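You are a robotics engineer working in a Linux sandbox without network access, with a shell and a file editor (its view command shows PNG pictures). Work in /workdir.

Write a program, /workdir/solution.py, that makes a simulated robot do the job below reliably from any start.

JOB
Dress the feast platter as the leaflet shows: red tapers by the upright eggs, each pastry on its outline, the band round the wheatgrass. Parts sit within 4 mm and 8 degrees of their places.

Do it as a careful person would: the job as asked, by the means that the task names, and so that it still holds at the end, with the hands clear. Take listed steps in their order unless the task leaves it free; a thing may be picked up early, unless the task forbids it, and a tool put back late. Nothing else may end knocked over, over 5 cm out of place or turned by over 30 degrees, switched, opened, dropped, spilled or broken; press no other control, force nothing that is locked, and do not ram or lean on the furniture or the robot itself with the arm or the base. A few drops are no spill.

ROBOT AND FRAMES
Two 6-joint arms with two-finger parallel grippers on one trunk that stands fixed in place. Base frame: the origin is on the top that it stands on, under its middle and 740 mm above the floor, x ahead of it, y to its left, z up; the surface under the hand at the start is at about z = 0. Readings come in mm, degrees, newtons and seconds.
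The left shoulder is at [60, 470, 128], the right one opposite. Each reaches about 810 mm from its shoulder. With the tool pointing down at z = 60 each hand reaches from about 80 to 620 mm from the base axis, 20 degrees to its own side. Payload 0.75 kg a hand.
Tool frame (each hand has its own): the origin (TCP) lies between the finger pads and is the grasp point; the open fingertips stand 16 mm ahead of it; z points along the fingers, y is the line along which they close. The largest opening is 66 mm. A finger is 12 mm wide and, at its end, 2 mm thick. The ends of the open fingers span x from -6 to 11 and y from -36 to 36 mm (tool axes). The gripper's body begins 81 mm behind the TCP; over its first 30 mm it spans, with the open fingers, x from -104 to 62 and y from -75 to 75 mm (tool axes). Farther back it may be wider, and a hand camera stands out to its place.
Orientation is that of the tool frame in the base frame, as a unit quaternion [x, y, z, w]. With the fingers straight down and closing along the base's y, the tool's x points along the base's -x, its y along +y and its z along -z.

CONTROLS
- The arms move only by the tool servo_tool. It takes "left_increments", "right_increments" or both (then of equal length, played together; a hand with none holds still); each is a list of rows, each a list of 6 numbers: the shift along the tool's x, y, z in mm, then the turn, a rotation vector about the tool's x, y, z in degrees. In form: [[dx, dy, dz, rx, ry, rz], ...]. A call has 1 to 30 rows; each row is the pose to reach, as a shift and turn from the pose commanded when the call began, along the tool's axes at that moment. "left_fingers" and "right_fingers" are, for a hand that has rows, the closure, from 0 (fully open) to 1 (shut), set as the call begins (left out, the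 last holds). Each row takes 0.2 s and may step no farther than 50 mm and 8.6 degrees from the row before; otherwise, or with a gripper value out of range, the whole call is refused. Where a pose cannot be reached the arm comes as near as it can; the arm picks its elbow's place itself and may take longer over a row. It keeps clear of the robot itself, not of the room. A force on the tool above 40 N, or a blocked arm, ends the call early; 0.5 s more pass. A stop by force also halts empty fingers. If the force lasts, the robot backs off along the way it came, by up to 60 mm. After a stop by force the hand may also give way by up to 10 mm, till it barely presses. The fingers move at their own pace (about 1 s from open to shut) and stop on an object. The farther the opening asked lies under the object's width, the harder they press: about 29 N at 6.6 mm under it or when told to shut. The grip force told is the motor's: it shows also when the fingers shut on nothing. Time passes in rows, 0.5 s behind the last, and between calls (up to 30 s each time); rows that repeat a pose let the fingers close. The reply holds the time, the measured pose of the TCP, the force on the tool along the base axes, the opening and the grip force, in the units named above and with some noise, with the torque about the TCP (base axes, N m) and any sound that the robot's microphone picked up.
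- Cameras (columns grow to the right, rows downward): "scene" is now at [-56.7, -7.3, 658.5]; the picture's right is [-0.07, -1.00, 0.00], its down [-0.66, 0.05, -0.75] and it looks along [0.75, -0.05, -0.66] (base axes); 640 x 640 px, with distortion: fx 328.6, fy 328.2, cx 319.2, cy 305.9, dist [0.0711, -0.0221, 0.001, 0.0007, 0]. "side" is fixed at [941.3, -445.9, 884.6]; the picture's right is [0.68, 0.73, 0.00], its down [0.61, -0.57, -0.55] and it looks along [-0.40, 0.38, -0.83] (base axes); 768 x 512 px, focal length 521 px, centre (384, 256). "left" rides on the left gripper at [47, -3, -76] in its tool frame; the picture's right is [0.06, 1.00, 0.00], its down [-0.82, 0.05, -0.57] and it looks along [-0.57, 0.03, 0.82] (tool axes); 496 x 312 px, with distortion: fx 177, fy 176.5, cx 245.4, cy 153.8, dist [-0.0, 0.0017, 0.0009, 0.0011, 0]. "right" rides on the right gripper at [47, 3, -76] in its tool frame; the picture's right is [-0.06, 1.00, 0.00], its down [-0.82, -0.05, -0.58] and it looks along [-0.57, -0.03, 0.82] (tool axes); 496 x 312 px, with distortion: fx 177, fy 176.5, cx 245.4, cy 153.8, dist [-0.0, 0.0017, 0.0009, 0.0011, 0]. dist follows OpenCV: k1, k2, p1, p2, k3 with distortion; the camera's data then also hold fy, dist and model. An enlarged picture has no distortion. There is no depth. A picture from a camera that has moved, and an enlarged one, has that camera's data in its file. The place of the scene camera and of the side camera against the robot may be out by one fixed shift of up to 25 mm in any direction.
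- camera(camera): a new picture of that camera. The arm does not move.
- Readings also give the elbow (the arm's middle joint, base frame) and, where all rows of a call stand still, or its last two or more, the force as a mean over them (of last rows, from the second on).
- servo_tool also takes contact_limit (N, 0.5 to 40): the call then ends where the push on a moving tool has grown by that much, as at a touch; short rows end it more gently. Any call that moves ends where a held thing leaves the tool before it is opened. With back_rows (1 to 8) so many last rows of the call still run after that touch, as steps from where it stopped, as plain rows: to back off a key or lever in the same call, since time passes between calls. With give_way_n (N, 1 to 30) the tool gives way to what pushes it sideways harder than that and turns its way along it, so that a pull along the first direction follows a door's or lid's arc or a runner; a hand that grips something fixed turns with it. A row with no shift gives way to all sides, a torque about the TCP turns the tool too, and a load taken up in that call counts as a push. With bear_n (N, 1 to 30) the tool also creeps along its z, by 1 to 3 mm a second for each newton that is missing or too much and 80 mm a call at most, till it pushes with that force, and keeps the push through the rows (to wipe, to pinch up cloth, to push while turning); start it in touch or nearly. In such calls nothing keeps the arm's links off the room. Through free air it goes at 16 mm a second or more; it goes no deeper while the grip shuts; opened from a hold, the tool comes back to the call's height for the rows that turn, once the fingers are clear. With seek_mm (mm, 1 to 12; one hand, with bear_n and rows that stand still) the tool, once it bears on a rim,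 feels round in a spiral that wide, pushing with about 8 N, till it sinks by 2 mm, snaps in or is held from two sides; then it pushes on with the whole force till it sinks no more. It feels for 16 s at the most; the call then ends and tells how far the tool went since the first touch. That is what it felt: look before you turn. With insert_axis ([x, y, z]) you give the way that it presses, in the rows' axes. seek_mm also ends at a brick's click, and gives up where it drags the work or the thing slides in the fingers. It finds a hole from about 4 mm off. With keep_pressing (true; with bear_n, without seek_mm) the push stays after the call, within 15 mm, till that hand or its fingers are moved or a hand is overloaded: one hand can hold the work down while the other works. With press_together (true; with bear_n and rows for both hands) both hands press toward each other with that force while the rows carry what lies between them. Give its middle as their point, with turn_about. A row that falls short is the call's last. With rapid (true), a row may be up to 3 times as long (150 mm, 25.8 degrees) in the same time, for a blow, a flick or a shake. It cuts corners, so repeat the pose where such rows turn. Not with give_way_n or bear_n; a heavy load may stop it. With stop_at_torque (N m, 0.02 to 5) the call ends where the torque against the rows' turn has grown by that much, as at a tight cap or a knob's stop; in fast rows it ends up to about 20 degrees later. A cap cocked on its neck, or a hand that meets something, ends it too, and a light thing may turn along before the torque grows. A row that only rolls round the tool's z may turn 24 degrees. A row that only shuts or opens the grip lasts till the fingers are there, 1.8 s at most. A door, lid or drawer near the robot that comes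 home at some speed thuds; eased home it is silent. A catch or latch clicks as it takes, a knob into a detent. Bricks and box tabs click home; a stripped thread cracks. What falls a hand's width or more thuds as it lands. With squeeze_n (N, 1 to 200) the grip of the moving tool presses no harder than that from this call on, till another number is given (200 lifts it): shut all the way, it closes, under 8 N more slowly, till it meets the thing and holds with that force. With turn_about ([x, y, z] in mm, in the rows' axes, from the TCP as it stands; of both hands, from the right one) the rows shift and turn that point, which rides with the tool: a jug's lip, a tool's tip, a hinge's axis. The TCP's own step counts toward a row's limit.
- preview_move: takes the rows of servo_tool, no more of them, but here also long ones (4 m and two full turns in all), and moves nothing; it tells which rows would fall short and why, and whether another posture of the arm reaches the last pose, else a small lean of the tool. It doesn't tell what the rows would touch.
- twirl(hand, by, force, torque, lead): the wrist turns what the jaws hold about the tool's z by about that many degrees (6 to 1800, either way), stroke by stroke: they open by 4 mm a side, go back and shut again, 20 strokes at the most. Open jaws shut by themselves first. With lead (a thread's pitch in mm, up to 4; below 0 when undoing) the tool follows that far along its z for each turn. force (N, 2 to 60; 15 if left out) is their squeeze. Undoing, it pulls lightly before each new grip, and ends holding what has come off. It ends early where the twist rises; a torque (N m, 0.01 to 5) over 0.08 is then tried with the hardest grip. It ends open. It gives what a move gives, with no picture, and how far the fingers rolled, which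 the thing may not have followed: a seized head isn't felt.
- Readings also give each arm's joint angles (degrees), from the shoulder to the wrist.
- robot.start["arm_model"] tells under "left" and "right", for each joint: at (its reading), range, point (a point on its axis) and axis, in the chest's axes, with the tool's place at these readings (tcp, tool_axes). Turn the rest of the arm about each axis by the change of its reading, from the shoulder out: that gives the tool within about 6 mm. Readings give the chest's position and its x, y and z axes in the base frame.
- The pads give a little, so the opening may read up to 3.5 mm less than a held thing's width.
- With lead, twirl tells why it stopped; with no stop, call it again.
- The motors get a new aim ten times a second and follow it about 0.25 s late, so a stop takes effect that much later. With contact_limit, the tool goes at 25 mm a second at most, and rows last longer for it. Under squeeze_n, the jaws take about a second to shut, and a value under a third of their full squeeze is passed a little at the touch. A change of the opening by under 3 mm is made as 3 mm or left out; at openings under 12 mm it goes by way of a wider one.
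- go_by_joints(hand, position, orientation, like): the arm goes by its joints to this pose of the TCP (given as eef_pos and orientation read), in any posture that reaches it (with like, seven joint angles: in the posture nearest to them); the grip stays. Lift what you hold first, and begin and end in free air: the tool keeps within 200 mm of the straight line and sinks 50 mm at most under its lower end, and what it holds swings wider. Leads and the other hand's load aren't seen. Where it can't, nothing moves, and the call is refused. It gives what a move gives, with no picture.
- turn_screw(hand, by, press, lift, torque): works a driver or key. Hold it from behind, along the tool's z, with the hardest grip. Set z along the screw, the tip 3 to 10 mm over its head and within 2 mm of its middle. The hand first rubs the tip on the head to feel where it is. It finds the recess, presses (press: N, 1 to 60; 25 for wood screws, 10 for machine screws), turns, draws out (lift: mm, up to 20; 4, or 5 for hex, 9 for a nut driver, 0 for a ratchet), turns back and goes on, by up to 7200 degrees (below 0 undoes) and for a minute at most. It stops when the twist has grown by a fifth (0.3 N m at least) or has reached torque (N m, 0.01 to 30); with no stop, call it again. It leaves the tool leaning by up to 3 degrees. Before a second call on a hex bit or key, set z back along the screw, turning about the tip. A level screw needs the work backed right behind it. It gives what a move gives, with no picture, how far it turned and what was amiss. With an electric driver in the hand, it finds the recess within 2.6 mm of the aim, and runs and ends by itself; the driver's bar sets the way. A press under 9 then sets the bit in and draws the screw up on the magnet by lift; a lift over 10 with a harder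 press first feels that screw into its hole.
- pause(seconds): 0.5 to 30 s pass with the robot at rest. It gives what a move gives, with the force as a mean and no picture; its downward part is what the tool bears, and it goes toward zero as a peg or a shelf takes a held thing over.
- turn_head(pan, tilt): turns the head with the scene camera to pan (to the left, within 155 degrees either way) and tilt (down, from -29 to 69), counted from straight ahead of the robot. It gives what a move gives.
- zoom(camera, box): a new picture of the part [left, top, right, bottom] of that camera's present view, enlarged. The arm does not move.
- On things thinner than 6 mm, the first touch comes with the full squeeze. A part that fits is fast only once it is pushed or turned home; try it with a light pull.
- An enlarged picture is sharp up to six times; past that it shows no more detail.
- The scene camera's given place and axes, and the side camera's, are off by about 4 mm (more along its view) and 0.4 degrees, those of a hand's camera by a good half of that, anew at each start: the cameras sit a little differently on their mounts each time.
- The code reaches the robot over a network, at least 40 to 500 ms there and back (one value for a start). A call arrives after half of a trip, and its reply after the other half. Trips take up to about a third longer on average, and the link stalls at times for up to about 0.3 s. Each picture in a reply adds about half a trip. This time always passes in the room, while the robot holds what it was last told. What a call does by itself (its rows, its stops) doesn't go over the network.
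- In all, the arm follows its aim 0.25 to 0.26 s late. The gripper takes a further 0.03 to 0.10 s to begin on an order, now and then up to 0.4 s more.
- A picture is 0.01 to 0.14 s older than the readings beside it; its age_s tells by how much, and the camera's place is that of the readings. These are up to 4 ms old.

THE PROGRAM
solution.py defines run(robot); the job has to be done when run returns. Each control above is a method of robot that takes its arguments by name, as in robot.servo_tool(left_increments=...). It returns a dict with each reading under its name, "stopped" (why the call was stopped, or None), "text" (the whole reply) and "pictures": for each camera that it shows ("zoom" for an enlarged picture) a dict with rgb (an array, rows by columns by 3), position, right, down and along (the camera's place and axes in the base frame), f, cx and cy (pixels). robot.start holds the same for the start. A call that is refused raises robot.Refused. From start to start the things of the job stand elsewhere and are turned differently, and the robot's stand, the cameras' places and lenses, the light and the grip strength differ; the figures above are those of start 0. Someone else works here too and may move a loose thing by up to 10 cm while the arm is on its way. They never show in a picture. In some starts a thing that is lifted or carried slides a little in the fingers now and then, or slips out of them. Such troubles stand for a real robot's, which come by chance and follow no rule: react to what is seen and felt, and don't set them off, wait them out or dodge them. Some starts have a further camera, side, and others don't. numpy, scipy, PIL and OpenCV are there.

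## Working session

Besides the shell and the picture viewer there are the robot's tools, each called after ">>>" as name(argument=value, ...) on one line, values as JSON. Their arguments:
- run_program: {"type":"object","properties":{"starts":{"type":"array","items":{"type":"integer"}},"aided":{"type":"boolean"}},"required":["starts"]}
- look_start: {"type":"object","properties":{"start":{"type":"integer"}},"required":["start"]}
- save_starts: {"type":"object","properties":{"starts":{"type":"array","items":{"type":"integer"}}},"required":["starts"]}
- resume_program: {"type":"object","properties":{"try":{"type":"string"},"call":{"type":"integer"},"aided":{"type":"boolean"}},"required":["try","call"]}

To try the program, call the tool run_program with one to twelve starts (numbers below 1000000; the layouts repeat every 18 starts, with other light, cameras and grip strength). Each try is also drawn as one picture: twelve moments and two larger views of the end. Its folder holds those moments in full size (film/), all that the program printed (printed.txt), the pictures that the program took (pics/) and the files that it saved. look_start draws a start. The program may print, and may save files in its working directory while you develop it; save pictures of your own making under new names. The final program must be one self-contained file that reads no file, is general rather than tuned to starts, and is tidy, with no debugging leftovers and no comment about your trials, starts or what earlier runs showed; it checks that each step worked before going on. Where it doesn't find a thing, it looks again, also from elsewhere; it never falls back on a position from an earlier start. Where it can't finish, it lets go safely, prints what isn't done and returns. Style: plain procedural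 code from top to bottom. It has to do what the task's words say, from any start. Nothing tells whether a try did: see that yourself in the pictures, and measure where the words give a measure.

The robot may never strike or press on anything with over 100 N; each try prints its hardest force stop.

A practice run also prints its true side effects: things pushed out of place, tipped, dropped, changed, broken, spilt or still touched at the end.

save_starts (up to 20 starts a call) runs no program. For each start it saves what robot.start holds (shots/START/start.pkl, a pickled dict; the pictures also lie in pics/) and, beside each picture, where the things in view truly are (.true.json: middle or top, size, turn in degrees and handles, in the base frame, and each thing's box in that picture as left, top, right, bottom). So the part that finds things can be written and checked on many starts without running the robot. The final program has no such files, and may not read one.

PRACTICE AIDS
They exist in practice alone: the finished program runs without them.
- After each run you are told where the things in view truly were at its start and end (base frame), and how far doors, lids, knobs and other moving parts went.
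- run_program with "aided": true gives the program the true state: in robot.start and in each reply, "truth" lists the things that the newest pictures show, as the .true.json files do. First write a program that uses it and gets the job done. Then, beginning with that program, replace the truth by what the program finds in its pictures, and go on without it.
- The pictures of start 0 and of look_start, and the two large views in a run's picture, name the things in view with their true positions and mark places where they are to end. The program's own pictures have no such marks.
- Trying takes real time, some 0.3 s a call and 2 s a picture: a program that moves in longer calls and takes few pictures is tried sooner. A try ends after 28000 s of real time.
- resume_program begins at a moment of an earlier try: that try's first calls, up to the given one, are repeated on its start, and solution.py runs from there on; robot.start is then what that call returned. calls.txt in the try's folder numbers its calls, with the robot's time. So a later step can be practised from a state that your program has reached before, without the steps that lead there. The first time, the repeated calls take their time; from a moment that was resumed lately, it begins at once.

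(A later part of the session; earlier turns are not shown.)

>>> run_program(starts=[378,381,385,389,392,395,384,393,379,382], aided=true)

```text
start 378: the program ran to its end; ended at 1168 s after 621 calls; force stops 0; side effects: none; picture: runs/033_start378/film.png
truly, at the start (base frame, mm): copper feast platter middle [522.0, -47.0, 13.0], turned 89.0 degrees; wheatgrass pot middle [493.0, -388.0, 59.0], turned -92.0 degrees; red band middle [529.0, -301.0, 19.0], turned 31.0 degrees; red taper middle [385.0, -435.0, 55.0], turned 90.0 degrees; red taper middle [385.0, -285.0, 55.0], turned 90.0 degrees; red taper middle [438.0, -360.0, 55.0], turned 90.0 degrees; yellow taper middle [385.0, -360.0, 55.0], turned 90.0 degrees; yellow taper middle [438.0, -435.0, 55.0], turned 90.0 degrees; yellow taper middle [438.0, -285.0, 55.0], turned 90.0 degrees; feast egg middle [664.0, -440.0, 27.0], turned 16.0 degrees; feast egg middle [697.0, -354.0, 19.0], turned -104.0 degrees; feast egg middle [665.0, -264.0, 27.0], turned -50.0 degrees; saffron pakhlava middle [393.0, 205.0, 24.0], turned -179.0 degrees; saffron pakhlava middle [392.0, 280.0, 24.0], turned -179.0 degrees; saffron pakhlava middle [390.0, 355.0, 24.0], turned -179.0 degrees; saffron pakhlava middle [490.0, 207.0, 24.0], turned -179.0 degrees
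truly, at the end (base frame, mm): copper feast platter middle [525.0, -46.0, 13.0], turned 86.0 degrees; wheatgrass pot middle [524.0, -46.0, 54.0], turned -129.0 degrees; red band middle [525.0, -46.0, 50.0], turned -127.0 degrees; red taper middle [560.0, 7.0, 50.0], turned -96.0 degrees; red taper middle [461.0, -42.0, 50.0], turned -73.0 degrees; red taper middle [553.0, -104.0, 50.0], turned 10.0 degrees; yellow taper middle [589.0, -50.0, 50.0], turned 90.0 degrees; yellow taper middle [496.0, 11.0, 50.0], turned -47.0 degrees; yellow taper middle [489.0, -100.0, 50.0], turned 91.0 degrees; feast egg middle [592.0, 55.0, 34.0], turned -107.0 degrees; feast egg middle [579.0, -155.0, 32.0], turned 176.0 degrees; feast egg middle [403.0, -39.0, 32.0], turned -154.0 degrees; saffron pakhlava middle [393.0, 205.0, 24.0], turned -179.0 degrees; saffron pakhlava middle [392.0, 280.0, 24.0], turned -179.0 degrees; saffron pakhlava middle [390.0, 355.0, 24.0], turned -179.0 degrees; saffron pakhlava middle [490.0, 207.0, 24.0], turned -179.0 degrees
Trouble: the yellow taper slipped out
Trouble: the yellow taper slipped out
Trouble: a move was stopped: the held thing left the tool
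Trouble: the egg slipped out
Trouble: the right hand did not get to its place
Not done: 6 x pakhlava not in place; 3 x shekerbura not in place.

start 381: the program ran to its end; ended at 1093 s after 632 calls; force stops 0; side effects: none; picture: runs/033_start381/film.png
truly, at the start (base frame, mm): copper feast platter middle [522.0, -41.0, 13.0], turned 90.0 degrees; wheatgrass pot middle [545.0, -390.0, 59.0], turned 134.0 degrees; red band middle [536.0, -304.0, 19.0], turned 90.0 degrees; red taper middle [405.0, -433.0, 55.0], turned 90.0 degrees; red taper middle [406.0, -283.0, 55.0], turned 90.0 degrees; red taper middle [458.0, -358.0, 55.0], turned 90.0 degrees; yellow taper middle [405.0, -358.0, 55.0], turned 90.0 degrees; yellow taper middle [458.0, -433.0, 55.0], turned 90.0 degrees; yellow taper middle [459.0, -283.0, 55.0], turned 90.0 degrees; feast egg middle [686.0, -414.0, 27.0], turned -1.0 degrees; feast egg middle [620.0, -360.0, 39.0], turned 90.0 degrees; feast egg middle [621.0, -282.0, 39.0], turned 90.0 degrees; saffron pakhlava middle [406.0, 176.0, 24.0], turned -29.0 degrees; saffron pakhlava middle [386.0, 283.0, 24.0], turned 178.0 degrees; saffron pakhlava middle [389.0, 358.0, 24.0], turned 178.0 degrees; saffron pakhlava middle [502.0, 185.0, 24.0], turned 92.0 degrees
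truly, at the end (base frame, mm): copper feast platter middle [525.0, -40.0, 13.0], turned 87.0 degrees; wheatgrass pot middle [524.0, -40.0, 54.0], turned 123.0 degrees; red band middle [523.0, -40.0, 50.0], turned 18.0 degrees; red taper middle [559.0, 13.0, 50.0], turned -163.0 degrees; red taper middle [553.0, -98.0, 50.0], turned 157.0 degrees; red taper middle [461.0, -37.0, 50.0], turned -69.0 degrees; yellow taper middle [589.0, -44.0, 50.0], turned 101.0 degrees; yellow taper middle [495.0, 17.0, 50.0], turned 146.0 degrees; yellow taper middle [489.0, -94.0, 50.0], turned -115.0 degrees; feast egg middle [580.0, -149.0, 34.0], turned 103.0 degrees; feast egg middle [591.0, 62.0, 32.0], turned -3.0 degrees; feast egg middle [403.0, -34.0, 34.0], turned 102.0 degrees; saffron pakhlava middle [406.0, 176.0, 24.0], turned -29.0 degrees; saffron pakhlava middle [386.0, 283.0, 24.0], turned 178.0 degrees; saffron pakhlava middle [389.0, 358.0, 24.0], turned 178.0 degrees; saffron pakhlava middle [502.0, 185.0, 24.0], turned 92.0 degrees
Trouble: a move was stopped: the held thing left the tool
Trouble: the red taper slipped out
Trouble: the red taper slipped out
Trouble: the egg slipped out
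Not done: 6 x pakhlava not in place; 3 x shekerbura not in place.

start 385: the program ran to its end; ended at 3219 s after 1462 calls; force stops 0; side effects: feast egg0 broken; feast egg2 broken; picture: runs/033_start385/film.png
truly, at the start (base frame, mm): copper feast platter middle [475.0, 15.0, 13.0], turned 93.0 degrees; wheatgrass pot middle [465.0, -365.0, 59.0], turned 90.0 degrees; red band middle [451.0, -227.0, 19.0], turned -61.0 degrees; red taper middle [335.0, -385.0, 55.0], turned 90.0 degrees; red taper middle [335.0, -235.0, 55.0], turned 90.0 degrees; red taper middle [388.0, -310.0, 55.0], turned 90.0 degrees; yellow taper middle [335.0, -310.0, 55.0], turned 90.0 degrees; yellow taper middle [388.0, -385.0, 55.0], turned 90.0 degrees; yellow taper middle [388.0, -235.0, 55.0], turned 90.0 degrees; feast egg middle [636.0, -354.0, 27.0], turned -178.0 degrees; feast egg middle [550.0, -310.0, 40.0], turned 90.0 degrees; feast egg middle [645.0, -211.0, 19.0], turned 53.0 degrees; saffron pakhlava middle [341.0, 243.0, 24.0], turned -7.0 degrees; saffron pakhlava middle [405.0, 323.0, 24.0], turned 162.0 degrees; saffron pakhlava middle [367.0, 413.0, 24.0], turned -70.0 degrees; saffron pakhlava middle [447.0, 255.0, 24.0], turned 180.0 degrees
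truly, at the end (base frame, mm): copper feast platter middle [476.0, 17.0, 13.0], turned 92.0 degrees; wheatgrass pot middle [476.0, 17.0, 54.0], turned 22.0 degrees; red band middle [476.0, 17.0, 50.0], turned -168.0 degrees; red taper middle [510.0, -37.0, 50.0], turned -1.0 degrees; red taper middle [507.0, 74.0, 50.0], turned -125.0 degrees; red taper middle [412.0, 16.0, 50.0], turned -39.0 degrees; yellow taper middle [540.0, 19.0, 50.0], turned -103.0 degrees; yellow taper middle [443.0, 72.0, 50.0], turned -136.0 degrees; yellow taper middle [445.0, -39.0, 50.0], turned -27.0 degrees; feast egg middle [10071.0, 142.0, -60758.0], turned -60.0 degrees; feast egg middle [534.0, 125.0, 34.0], turned 52.0 degrees; feast egg middle [10073.0, -1837.0, -60733.0], turned -56.0 degrees; saffron pakhlava middle [341.0, 243.0, 24.0], turned -7.0 degrees; saffron pakhlava middle [405.0, 323.0, 24.0], turned 162.0 degrees; saffron pakhlava middle [367.0, 413.0, 24.0], turned -70.0 degrees; saffron pakhlava middle [447.0, 255.0, 24.0], turned 180.0 degrees
Trouble: the band slipped out
Trouble: the yellow taper slipped out
Trouble: a move was stopped: the held thing left the tool
Trouble: the red taper slipped out
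Trouble: the egg slipped out
Trouble: the right hand did not get to its place
Trouble: the egg was not found
Trouble: the egg was not found
Trouble: the egg was not found
Trouble: the egg was not found
Trouble: the egg was not found
Trouble: the egg was not found
Trouble: the egg was not found
Trouble: the egg was not found
Trouble: the egg was not found
Not done: 2 x egg not in place; 6 x pakhlava not in place; 3 x shekerbura not in place.

start 389: the program ran to its end; ended at 3603 s after 1618 calls; force stops 0; side effects: none; picture: runs/033_start389/film.png
truly, at the start (base frame, mm): copper feast platter middle [530.0, 14.0, 13.0], turned -89.0 degrees; wheatgrass pot middle [677.0, -384.0, 49.0], turned 172.0 degrees; red band middle [497.0, -215.0, 19.0], turned -32.0 degrees; red taper middle [385.0, -385.0, 55.0], turned 90.0 degrees; red taper middle [385.0, -235.0, 55.0], turned 90.0 degrees; red taper middle [438.0, -310.0, 55.0], turned 90.0 degrees; yellow taper middle [385.0, -310.0, 55.0], turned 90.0 degrees; yellow taper middle [438.0, -385.0, 55.0], turned 90.0 degrees; yellow taper middle [438.0, -235.0, 55.0], turned 90.0 degrees; feast egg middle [600.0, -388.0, 40.0], turned 90.0 degrees; feast egg middle [684.0, -307.0, 19.0], turned -70.0 degrees; feast egg middle [712.0, -219.0, 19.0], turned 50.0 degrees; saffron pakhlava middle [400.0, 255.0, 24.0], turned 180.0 degrees; saffron pakhlava middle [400.0, 330.0, 24.0], turned 180.0 degrees; saffron pakhlava middle [400.0, 405.0, 24.0], turned 180.0 degrees; saffron pakhlava middle [505.0, 281.0, 24.0], turned 88.0 degrees
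truly, at the end (base frame, mm): copper feast platter middle [537.0, 16.0, 13.0], turned -86.0 degrees; wheatgrass pot middle [537.0, 16.0, 54.0], turned -103.0 degrees; red band middle [603.0, -18.0, 22.0], turned 176.0 degrees; red taper middle [501.0, 69.0, 50.0], turned -129.0 degrees; red taper middle [509.0, -41.0, 50.0], turned -166.0 degrees; red taper middle [601.0, 21.0, 50.0], turned -178.0 degrees; yellow taper middle [573.0, -37.0, 50.0], turned -22.0 degrees; yellow taper middle [565.0, 74.0, 50.0], turned 156.0 degrees; yellow taper middle [473.0, 12.0, 50.0], turned -30.0 degrees; feast egg middle [659.0, 25.0, 32.0], turned -56.0 degrees; feast egg middle [468.0, 117.0, 34.0], turned -107.0 degrees; feast egg middle [484.0, -93.0, 34.0], turned 110.0 degrees; saffron pakhlava middle [400.0, 255.0, 24.0], turned 180.0 degrees; saffron pakhlava middle [400.0, 330.0, 24.0], turned 180.0 degrees; saffron pakhlava middle [400.0, 405.0, 24.0], turned 180.0 degrees; saffron pakhlava middle [505.0, 281.0, 24.0], turned 88.0 degrees
Trouble: the band slipped out
Trouble: the band was not found
Trouble: the band was not found
Trouble: the band was not found
Trouble: the band was not found
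Trouble: the band was not found
Trouble: the band was not found
Trouble: the band was not found
Trouble: the band was not found
Trouble: the red taper slipped out
Trouble: the egg slipped out
Trouble: no way was found to move the band
Trouble: no way was found to move the band
Trouble: no way was found to move the band
Trouble: the egg slipped out
Trouble: no way was found to move the band
Trouble: no way was found to move the band
Trouble: no way was found to move the band
Trouble: no way was found to move the band
Not done: 1 x band not in place; 6 x pakhlava not in place; 3 x shekerbura not in place.

start 392: the program ran to its end; ended at 2126 s after 1081 calls; force stops 0; side effects: none; picture: runs/033_start392/film.png
truly, at the start (base frame, mm): copper feast platter middle [520.0, -40.0, 13.0], turned 90.0 degrees; wheatgrass pot middle [678.0, -274.0, 49.0], turned -79.0 degrees; red band middle [515.0, -264.0, 19.0], turned -161.0 degrees; red taper middle [385.0, -435.0, 55.0], turned 90.0 degrees; red taper middle [385.0, -285.0, 55.0], turned 90.0 degrees; red taper middle [438.0, -360.0, 55.0], turned 90.0 degrees; yellow taper middle [385.0, -360.0, 55.0], turned 90.0 degrees; yellow taper middle [438.0, -435.0, 55.0], turned 90.0 degrees; yellow taper middle [438.0, -285.0, 55.0], turned 90.0 degrees; feast egg middle [600.0, -438.0, 39.0], turned 90.0 degrees; feast egg middle [600.0, -360.0, 39.0], turned 90.0 degrees; feast egg middle [600.0, -282.0, 39.0], turned 90.0 degrees; saffron pakhlava middle [400.0, 205.0, 24.0], turned 180.0 degrees; saffron pakhlava middle [400.0, 280.0, 24.0], turned 180.0 degrees; saffron pakhlava middle [400.0, 355.0, 24.0], turned 180.0 degrees; saffron pakhlava middle [497.0, 205.0, 24.0],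 turned 180.0 degrees
truly, at the end (base frame, mm): copper feast platter middle [522.0, -44.0, 13.0], turned 93.0 degrees; wheatgrass pot middle [678.0, -274.0, 49.0], turned -79.0 degrees; red band middle [514.0, -264.0, 19.0], turned -161.0 degrees; red taper middle [384.0, -435.0, 55.0], turned 90.0 degrees; red taper middle [384.0, -285.0, 55.0], turned 90.0 degrees; red taper middle [437.0, -360.0, 55.0], turned 90.0 degrees; yellow taper middle [384.0, -360.0, 55.0], turned 90.0 degrees; yellow taper middle [437.0, -435.0, 55.0], turned 90.0 degrees; yellow taper middle [437.0, -285.0, 55.0], turned 90.0 degrees; feast egg middle [579.0, 64.0, 32.0], turned -57.0 degrees; feast egg middle [401.0, -49.0, 32.0], turned 93.0 degrees; feast egg middle [588.0, -147.0, 32.0], turned 123.0 degrees; saffron pakhlava middle [517.0, 79.0, 19.0], turned 93.0 degrees; saffron pakhlava middle [631.0, -101.0, 19.0], turned -28.0 degrees; saffron pakhlava middle [413.0, 11.0, 19.0], turned -28.0 degrees; saffron pakhlava middle [627.0, 22.0, 19.0], turned 33.0 degrees
Trouble: a move was stopped: the held thing left the tool
Trouble: the pakhlava slipped out
Trouble: the pakhlava slipped out
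Trouble: the pakhlava slipped out
Trouble: the shekerbura slipped out
Trouble: a move was stopped: the held thing left the tool
Trouble: the shekerbura slipped out
Not done: 1 x pot not in place; 3 x red taper not in place; 3 x yellow taper not in place; 1 x band not in place.

start 395: the program ran to its end; ended at 3951 s after 1925 calls; force stops 0; side effects: none; picture: runs/033_start395/film.png
truly, at the start (base frame, mm): copper feast platter middle [525.0, -43.0, 13.0], turned 93.0 degrees; wheatgrass pot middle [515.0, -415.0, 59.0], turned 90.0 degrees; red band middle [515.0, -305.0, 19.0], turned 90.0 degrees; red taper middle [385.0, -435.0, 55.0], turned 90.0 degrees; red taper middle [385.0, -285.0, 55.0], turned 90.0 degrees; red taper middle [438.0, -360.0, 55.0], turned 90.0 degrees; yellow taper middle [385.0, -360.0, 55.0], turned 90.0 degrees; yellow taper middle [438.0, -435.0, 55.0], turned 90.0 degrees; yellow taper middle [438.0, -285.0, 55.0], turned 90.0 degrees; feast egg middle [697.0, -434.0, 27.0], turned 110.0 degrees; feast egg middle [680.0, -356.0, 27.0], turned -62.0 degrees; feast egg middle [667.0, -268.0, 27.0], turned -16.0 degrees; saffron pakhlava middle [417.0, 192.0, 24.0], turned -96.0 degrees; saffron pakhlava middle [400.0, 280.0, 24.0], turned 180.0 degrees; saffron pakhlava middle [581.0, 364.0, 24.0], turned 153.0 degrees; saffron pakhlava middle [497.0, 205.0, 24.0], turned 180.0 degrees
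truly, at the end (base frame, mm): copper feast platter middle [526.0, -47.0, 13.0], turned 96.0 degrees; wheatgrass pot middle [515.0, -415.0, 59.0], turned 90.0 degrees; red band middle [515.0, -305.0, 19.0], turned 90.0 degrees; red taper middle [385.0, -435.0, 55.0], turned 90.0 degrees; red taper middle [385.0, -285.0, 55.0], turned 90.0 degrees; red taper middle [438.0, -360.0, 55.0], turned 90.0 degrees; yellow taper middle [385.0, -360.0, 55.0], turned 90.0 degrees; yellow taper middle [438.0, -435.0, 55.0], turned 90.0 degrees; yellow taper middle [438.0, -285.0, 55.0], turned 90.0 degrees; feast egg middle [576.0, 65.0, 32.0], turned 66.0 degrees; feast egg middle [405.0, -60.0, 32.0], turned 36.0 degrees; feast egg middle [598.0, -145.0, 32.0], turned 6.0 degrees; saffron pakhlava middle [598.0, -13.0, 27.0], turned 30.0 degrees; saffron pakhlava middle [295.0, 227.0, 14.0], turned -89.0 degrees; saffron pakhlava middle [581.0, 364.0, 24.0], turned 153.0 degrees; saffron pakhlava middle [507.0, 212.0, 24.0], turned -150.0 degrees
Trouble: the pakhlava slipped out
Trouble: a move was stopped: the held thing left the tool
Trouble: the pakhlava slipped out
Trouble: a move was stopped: the held thing left the tool
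Trouble: the pakhlava slipped out
Trouble: a hand missed the platter's rim
Trouble: turning the platter was stopped: stopped in row 11 (left hand): the held thing left the tool; the commanded pose is now the measured one
Trouble: the left hand did not get to its place
Trouble: the pakhlava slipped out
Trouble: the pakhlava is not as it seemed
Trouble: the shekerbura slipped out
Trouble: the shekerbura slipped out
Trouble: the shekerbura slipped out
Not done: 1 x pot not in place; 3 x red taper not in place; 3 x yellow taper not in place; 1 x band not in place; 6 x pakhlava not in place; 3 x shekerbura not in place.

start 384: the program ran to its end; ended at 5132 s after 2575 calls; force stops 0; side effects: none; picture: runs/033_start384/film.png
truly, at the start (base frame, mm): copper feast platter middle [520.0, -40.0, 13.0], turned 90.0 degrees; wheatgrass pot middle [505.0, -374.0, 59.0], turned -168.0 degrees; red band middle [528.0, -272.0, 19.0], turned 20.0 degrees; red taper middle [385.0, -435.0, 55.0], turned 90.0 degrees; red taper middle [385.0, -285.0, 55.0], turned 90.0 degrees; red taper middle [438.0, -360.0, 55.0], turned 90.0 degrees; yellow taper middle [385.0, -360.0, 55.0], turned 90.0 degrees; yellow taper middle [438.0, -435.0, 55.0], turned 90.0 degrees; yellow taper middle [438.0, -285.0, 55.0], turned 90.0 degrees; feast egg middle [696.0, -427.0, 27.0], turned 162.0 degrees; feast egg middle [600.0, -360.0, 39.0], turned 90.0 degrees; feast egg middle [693.0, -326.0, 27.0], turned 56.0 degrees; saffron pakhlava middle [406.0, 174.0, 24.0], turned -29.0 degrees; saffron pakhlava middle [400.0, 280.0, 24.0], turned 180.0 degrees; saffron pakhlava middle [400.0, 355.0, 24.0], turned 180.0 degrees; saffron pakhlava middle [556.0, 178.0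, 24.0], turned -151.0 degrees
truly, at the end (base frame, mm): copper feast platter middle [523.0, -40.0, 13.0], turned 88.0 degrees; wheatgrass pot middle [505.0, -374.0, 59.0], turned -168.0 degrees; red band middle [513.0, -276.0, 19.0], turned 12.0 degrees; red taper middle [385.0, -435.0, 55.0], turned 90.0 degrees; red taper middle [385.0, -285.0, 55.0], turned 90.0 degrees; red taper middle [438.0, -360.0, 55.0], turned 90.0 degrees; yellow taper middle [385.0, -360.0, 55.0], turned 90.0 degrees; yellow taper middle [438.0, -435.0, 55.0], turned 90.0 degrees; yellow taper middle [438.0, -285.0, 55.0], turned 90.0 degrees; feast egg middle [588.0, 64.0, 32.0], turned 118.0 degrees; feast egg middle [580.0, -147.0, 32.0], turned 58.0 degrees; feast egg middle [401.0, -35.0, 32.0], turned 118.0 degrees; saffron pakhlava middle [415.0, -96.0, 19.0], turned -156.0 degrees; saffron pakhlava middle [421.0, 26.0, 19.0], turned 148.0 degrees; saffron pakhlava middle [632.0, 17.0, 19.0], turned -152.0 degrees; saffron pakhlava middle [520.0, -162.0, 19.0], turned -91.0 degrees
Trouble: the egg slipped out
Trouble: the egg is not in the hand
Trouble: the egg is not in the hand
Trouble: the egg is not in the hand
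Trouble: the egg is not in the hand
Trouble: the pakhlava slipped out
Trouble: the pakhlava slipped out
Trouble: a move was stopped: the held thing left the tool
Trouble: the pakhlava slipped out
Trouble: the pakhlava is not as it seemed
Trouble: a hand did not get to the platter's rim
Trouble: no way was found to move the pakhlava
Trouble: no way was found to move the pakhlava
Trouble: no way was found to move the pakhlava
Trouble: the pakhlava is not as it seemed
Trouble: the pakhlava is not in the hand
Trouble: the left hand did not get to its place
Trouble: the pakhlava is not in the hand
Trouble: the pakhlava is not in the hand
Trouble: the pakhlava is not in the hand
Trouble: the pakhlava is not in the hand
Trouble: the shekerbura slipped out
Trouble: the shekerbura slipped out
Trouble: a move was stopped: the held thing left the tool
Trouble: a move was stopped: stopped in row 4 (left hand): the held thing left the tool; the commanded pose is now the measured one
Trouble: a hand did not get to the platter's rim
Not done: 1 x pot not in place; 3 x red taper not in place; 3 x yellow taper not in place; 1 x band not in place.

start 393: the program ran to its end; ended at 3347 s after 1382 calls; force stops 0; side effects: none; picture: runs/033_start393/film.png
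truly, at the start (base frame, mm): copper feast platter middle [504.0, -37.0, 13.0], turned 91.0 degrees; wheatgrass pot middle [512.0, -385.0, 59.0], turned 118.0 degrees; red band middle [497.0, -266.0, 19.0], turned 115.0 degrees; red taper middle [385.0, -435.0, 55.0], turned 90.0 degrees; red taper middle [385.0, -285.0, 55.0], turned 90.0 degrees; red taper middle [438.0, -360.0, 55.0], turned 90.0 degrees; yellow taper middle [385.0, -360.0, 55.0], turned 90.0 degrees; yellow taper middle [438.0, -435.0, 55.0], turned 90.0 degrees; yellow taper middle [438.0, -285.0, 55.0], turned 90.0 degrees; feast egg middle [689.0, -391.0, 27.0], turned -164.0 degrees; feast egg middle [600.0, -360.0, 39.0], turned 90.0 degrees; feast egg middle [666.0, -299.0, 27.0], turned 68.0 degrees; saffron pakhlava middle [517.0, 192.0, 24.0], turned -167.0 degrees; saffron pakhlava middle [400.0, 280.0, 24.0], turned 180.0 degrees; saffron pakhlava middle [400.0, 355.0, 24.0], turned 180.0 degrees; saffron pakhlava middle [694.0, 188.0, 14.0], turned 78.0 degrees
truly, at the end (base frame, mm): copper feast platter middle [509.0, -36.0, 13.0], turned 89.0 degrees; wheatgrass pot middle [511.0, -385.0, 59.0], turned 118.0 degrees; red band middle [496.0, -266.0, 19.0], turned 115.0 degrees; red taper middle [384.0, -435.0, 55.0], turned 90.0 degrees; red taper middle [384.0, -285.0, 55.0], turned 90.0 degrees; red taper middle [437.0, -360.0, 55.0], turned 90.0 degrees; yellow taper middle [384.0, -360.0, 55.0], turned 90.0 degrees; yellow taper middle [437.0, -435.0, 55.0], turned 90.0 degrees; yellow taper middle [437.0, -285.0, 55.0], turned 90.0 degrees; feast egg middle [572.0, 69.0, 32.0], turned -31.0 degrees; feast egg middle [387.0, -33.0, 32.0], turned 119.0 degrees; feast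 egg middle [567.0, -143.0, 32.0], turned 89.0 degrees; saffron pakhlava middle [505.0, -159.0, 19.0], turned -90.0 degrees; saffron pakhlava middle [510.0, 87.0, 19.0], turned -92.0 degrees; saffron pakhlava middle [616.0, 24.0, 19.0], turned -151.0 degrees; saffron pakhlava middle [612.0, -98.0, 19.0], turned -31.0 degrees
Trouble: the egg slipped out
Trouble: a move was stopped: the held thing left the tool
Trouble: the pakhlava slipped out
Trouble: the pakhlava slipped out
Trouble: a move was stopped: the held thing left the tool
Trouble: a move was stopped: stopped in row 5 (left hand): the held thing left the tool; the commanded pose is now the measured one
Trouble: the pakhlava slipped out
Trouble: the pakhlava slipped out
Trouble: the pakhlava was not found
Trouble: the pakhlava was not found
Trouble: a move was stopped: the held thing left the tool
Trouble: the shekerbura slipped out
Trouble: the shekerbura slipped out
Not done: 1 x pot not in place; 3 x red taper not in place; 3 x yellow taper not in place; 1 x band not in place.

start 379: the program ran to its end; ended at 2563 s after 1308 calls; force stops 0; side effects: none; picture: runs/033_start379/film.png
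truly, at the start (base frame, mm): copper feast platter middle [520.0, -40.0, 13.0], turned 90.0 degrees; wheatgrass pot middle [507.0, -395.0, 59.0], turned -149.0 degrees; red band middle [515.0, -305.0, 19.0], turned 90.0 degrees; red taper middle [385.0, -435.0, 55.0], turned 90.0 degrees; red taper middle [385.0, -285.0, 55.0], turned 90.0 degrees; red taper middle [438.0, -360.0, 55.0], turned 90.0 degrees; yellow taper middle [385.0, -360.0, 55.0], turned 90.0 degrees; yellow taper middle [438.0, -435.0, 55.0], turned 90.0 degrees; yellow taper middle [438.0, -285.0, 55.0], turned 90.0 degrees; feast egg middle [634.0, -404.0, 37.0], turned -102.0 degrees; feast egg middle [692.0, -333.0, 27.0], turned -103.0 degrees; feast egg middle [669.0, -252.0, 27.0], turned 141.0 degrees; saffron pakhlava middle [386.0, 201.0, 24.0], turned 179.0 degrees; saffron pakhlava middle [387.0, 276.0, 24.0], turned 179.0 degrees; saffron pakhlava middle [388.0, 351.0, 24.0], turned 179.0 degrees; saffron pakhlava middle [483.0, 200.0, 24.0], turned 179.0 degrees
truly, at the end (base frame, mm): copper feast platter middle [522.0, -38.0, 13.0], turned 88.0 degrees; wheatgrass pot middle [507.0, -395.0, 59.0], turned -149.0 degrees; red band middle [515.0, -305.0, 19.0], turned 90.0 degrees; red taper middle [385.0, -435.0, 55.0], turned 90.0 degrees; red taper middle [385.0, -285.0, 55.0], turned 90.0 degrees; red taper middle [438.0, -360.0, 55.0], turned 90.0 degrees; yellow taper middle [385.0, -360.0, 55.0], turned 90.0 degrees; yellow taper middle [438.0, -435.0, 55.0], turned 90.0 degrees; yellow taper middle [438.0, -285.0, 55.0], turned 90.0 degrees; feast egg middle [401.0, -34.0, 32.0], turned -62.0 degrees; feast egg middle [580.0, -146.0, 32.0], turned -92.0 degrees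; feast egg middle [587.0, 65.0, 32.0], turned -2.0 degrees; saffron pakhlava middle [414.0, -96.0, 19.0], turned 27.0 degrees; saffron pakhlava middle [417.0, 27.0, 19.0], turned 149.0 degrees; saffron pakhlava middle [631.0, 19.0, 19.0], turned 28.0 degrees; saffron pakhlava middle [517.0, -161.0, 19.0], turned -92.0 degrees
Trouble: the egg is not as it seemed
Trouble: the pakhlava slipped out
Trouble: the pakhlava slipped out
Trouble: a move was stopped: the held thing left the tool
Trouble: the pakhlava slipped out
Trouble: the pakhlava slipped out
Trouble: the shekerbura slipped out
Trouble: the shekerbura slipped out
Trouble: the shekerbura slipped out
Not done: 1 x pot not in place; 3 x red taper not in place; 3 x yellow taper not in place; 1 x band not in place.

start 382: the program ran to its end; ended at 3127 s after 1517 calls; force stops 0; side effects: none; picture: runs/033_start382/film.png
truly, at the start (base frame, mm): copper feast platter middle [520.0, -40.0, 13.0], turned 90.0 degrees; wheatgrass pot middle [523.0, -438.0, 59.0], turned -168.0 degrees; red band middle [523.0, -267.0, 19.0], turned -53.0 degrees; red taper middle [385.0, -435.0, 55.0], turned 90.0 degrees; red taper middle [385.0, -285.0, 55.0], turned 90.0 degrees; red taper middle [438.0, -360.0, 55.0], turned 90.0 degrees; yellow taper middle [385.0, -360.0, 55.0], turned 90.0 degrees; yellow taper middle [438.0, -435.0, 55.0], turned 90.0 degrees; yellow taper middle [438.0, -285.0, 55.0], turned 90.0 degrees; feast egg middle [683.0, -382.0, 27.0], turned -21.0 degrees; feast egg middle [557.0, -354.0, 37.0], turned -93.0 degrees; feast egg middle [674.0, -296.0, 27.0], turned 137.0 degrees; saffron pakhlava middle [386.0, 262.0, 24.0], turned 29.0 degrees; saffron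 pakhlava middle [694.0, 187.0, 14.0], turned -155.0 degrees; saffron pakhlava middle [400.0, 355.0, 24.0], turned 180.0 degrees; saffron pakhlava middle [497.0, 205.0, 24.0], turned 180.0 degrees
truly, at the end (base frame, mm): copper feast platter middle [524.0, -37.0, 13.0], turned 87.0 degrees; wheatgrass pot middle [523.0, -438.0, 59.0], turned -168.0 degrees; red band middle [523.0, -267.0, 19.0], turned -53.0 degrees; red taper middle [385.0, -435.0, 55.0], turned 90.0 degrees; red taper middle [385.0, -285.0, 55.0], turned 90.0 degrees; red taper middle [438.0, -360.0, 55.0], turned 90.0 degrees; yellow taper middle [385.0, -360.0, 55.0], turned 90.0 degrees; yellow taper middle [438.0, -435.0, 55.0], turned 90.0 degrees; yellow taper middle [438.0, -285.0, 55.0], turned 90.0 degrees; feast egg middle [590.0, 66.0, 32.0], turned -63.0 degrees; feast egg middle [402.0, -32.0, 32.0], turned -123.0 degrees; feast egg middle [580.0, -145.0, 32.0], turned 147.0 degrees; saffron pakhlava middle [517.0, -159.0, 19.0], turned -91.0 degrees; saffron pakhlava middle [694.0, 187.0, 14.0], turned -155.0 degrees; saffron pakhlava middle [400.0, 355.0, 24.0], turned 180.0 degrees; saffron pakhlava middle [627.0, -105.0, 19.0], turned 147.0 degrees
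Trouble: the pakhlava slipped out
Trouble: a move was stopped: stopped in row 3 (left hand): the held thing left the tool; the commanded pose is now the measured one
Trouble: the pakhlava slipped out
Trouble: the pakhlava slipped out
Trouble: a move was stopped: the held thing left the tool
Trouble: a move was stopped: the held thing left the tool
Trouble: the shekerbura slipped out
Trouble: the shekerbura slipped out
Not done: 1 x pot not in place; 3 x red taper not in place; 3 x yellow taper not in place; 1 x band not in place; 4 x pakhlava not in place.
```

```bash
cd /workdir && wc -l src/*.py && ls runs | tail -15
```

```text
   297 src/p1_base.py
   203 src/p2_see.py
   255 src/p3a_models.py
   209 src/p3b_fit.py
   391 src/p3c_world.py
   119 src/p3d_hunt.py
   157 src/p4_move.py
    83 src/p5_calib.py
   283 src/p6_plan.py
   424 src/p7_act.py
  2421 total
032_start4
032_start5
032_start7
032_start8
032_start9
033_start378
033_start379
033_start381
033_start382
033_start384
033_start385
033_start389
033_start392
033_start393
033_start395
```

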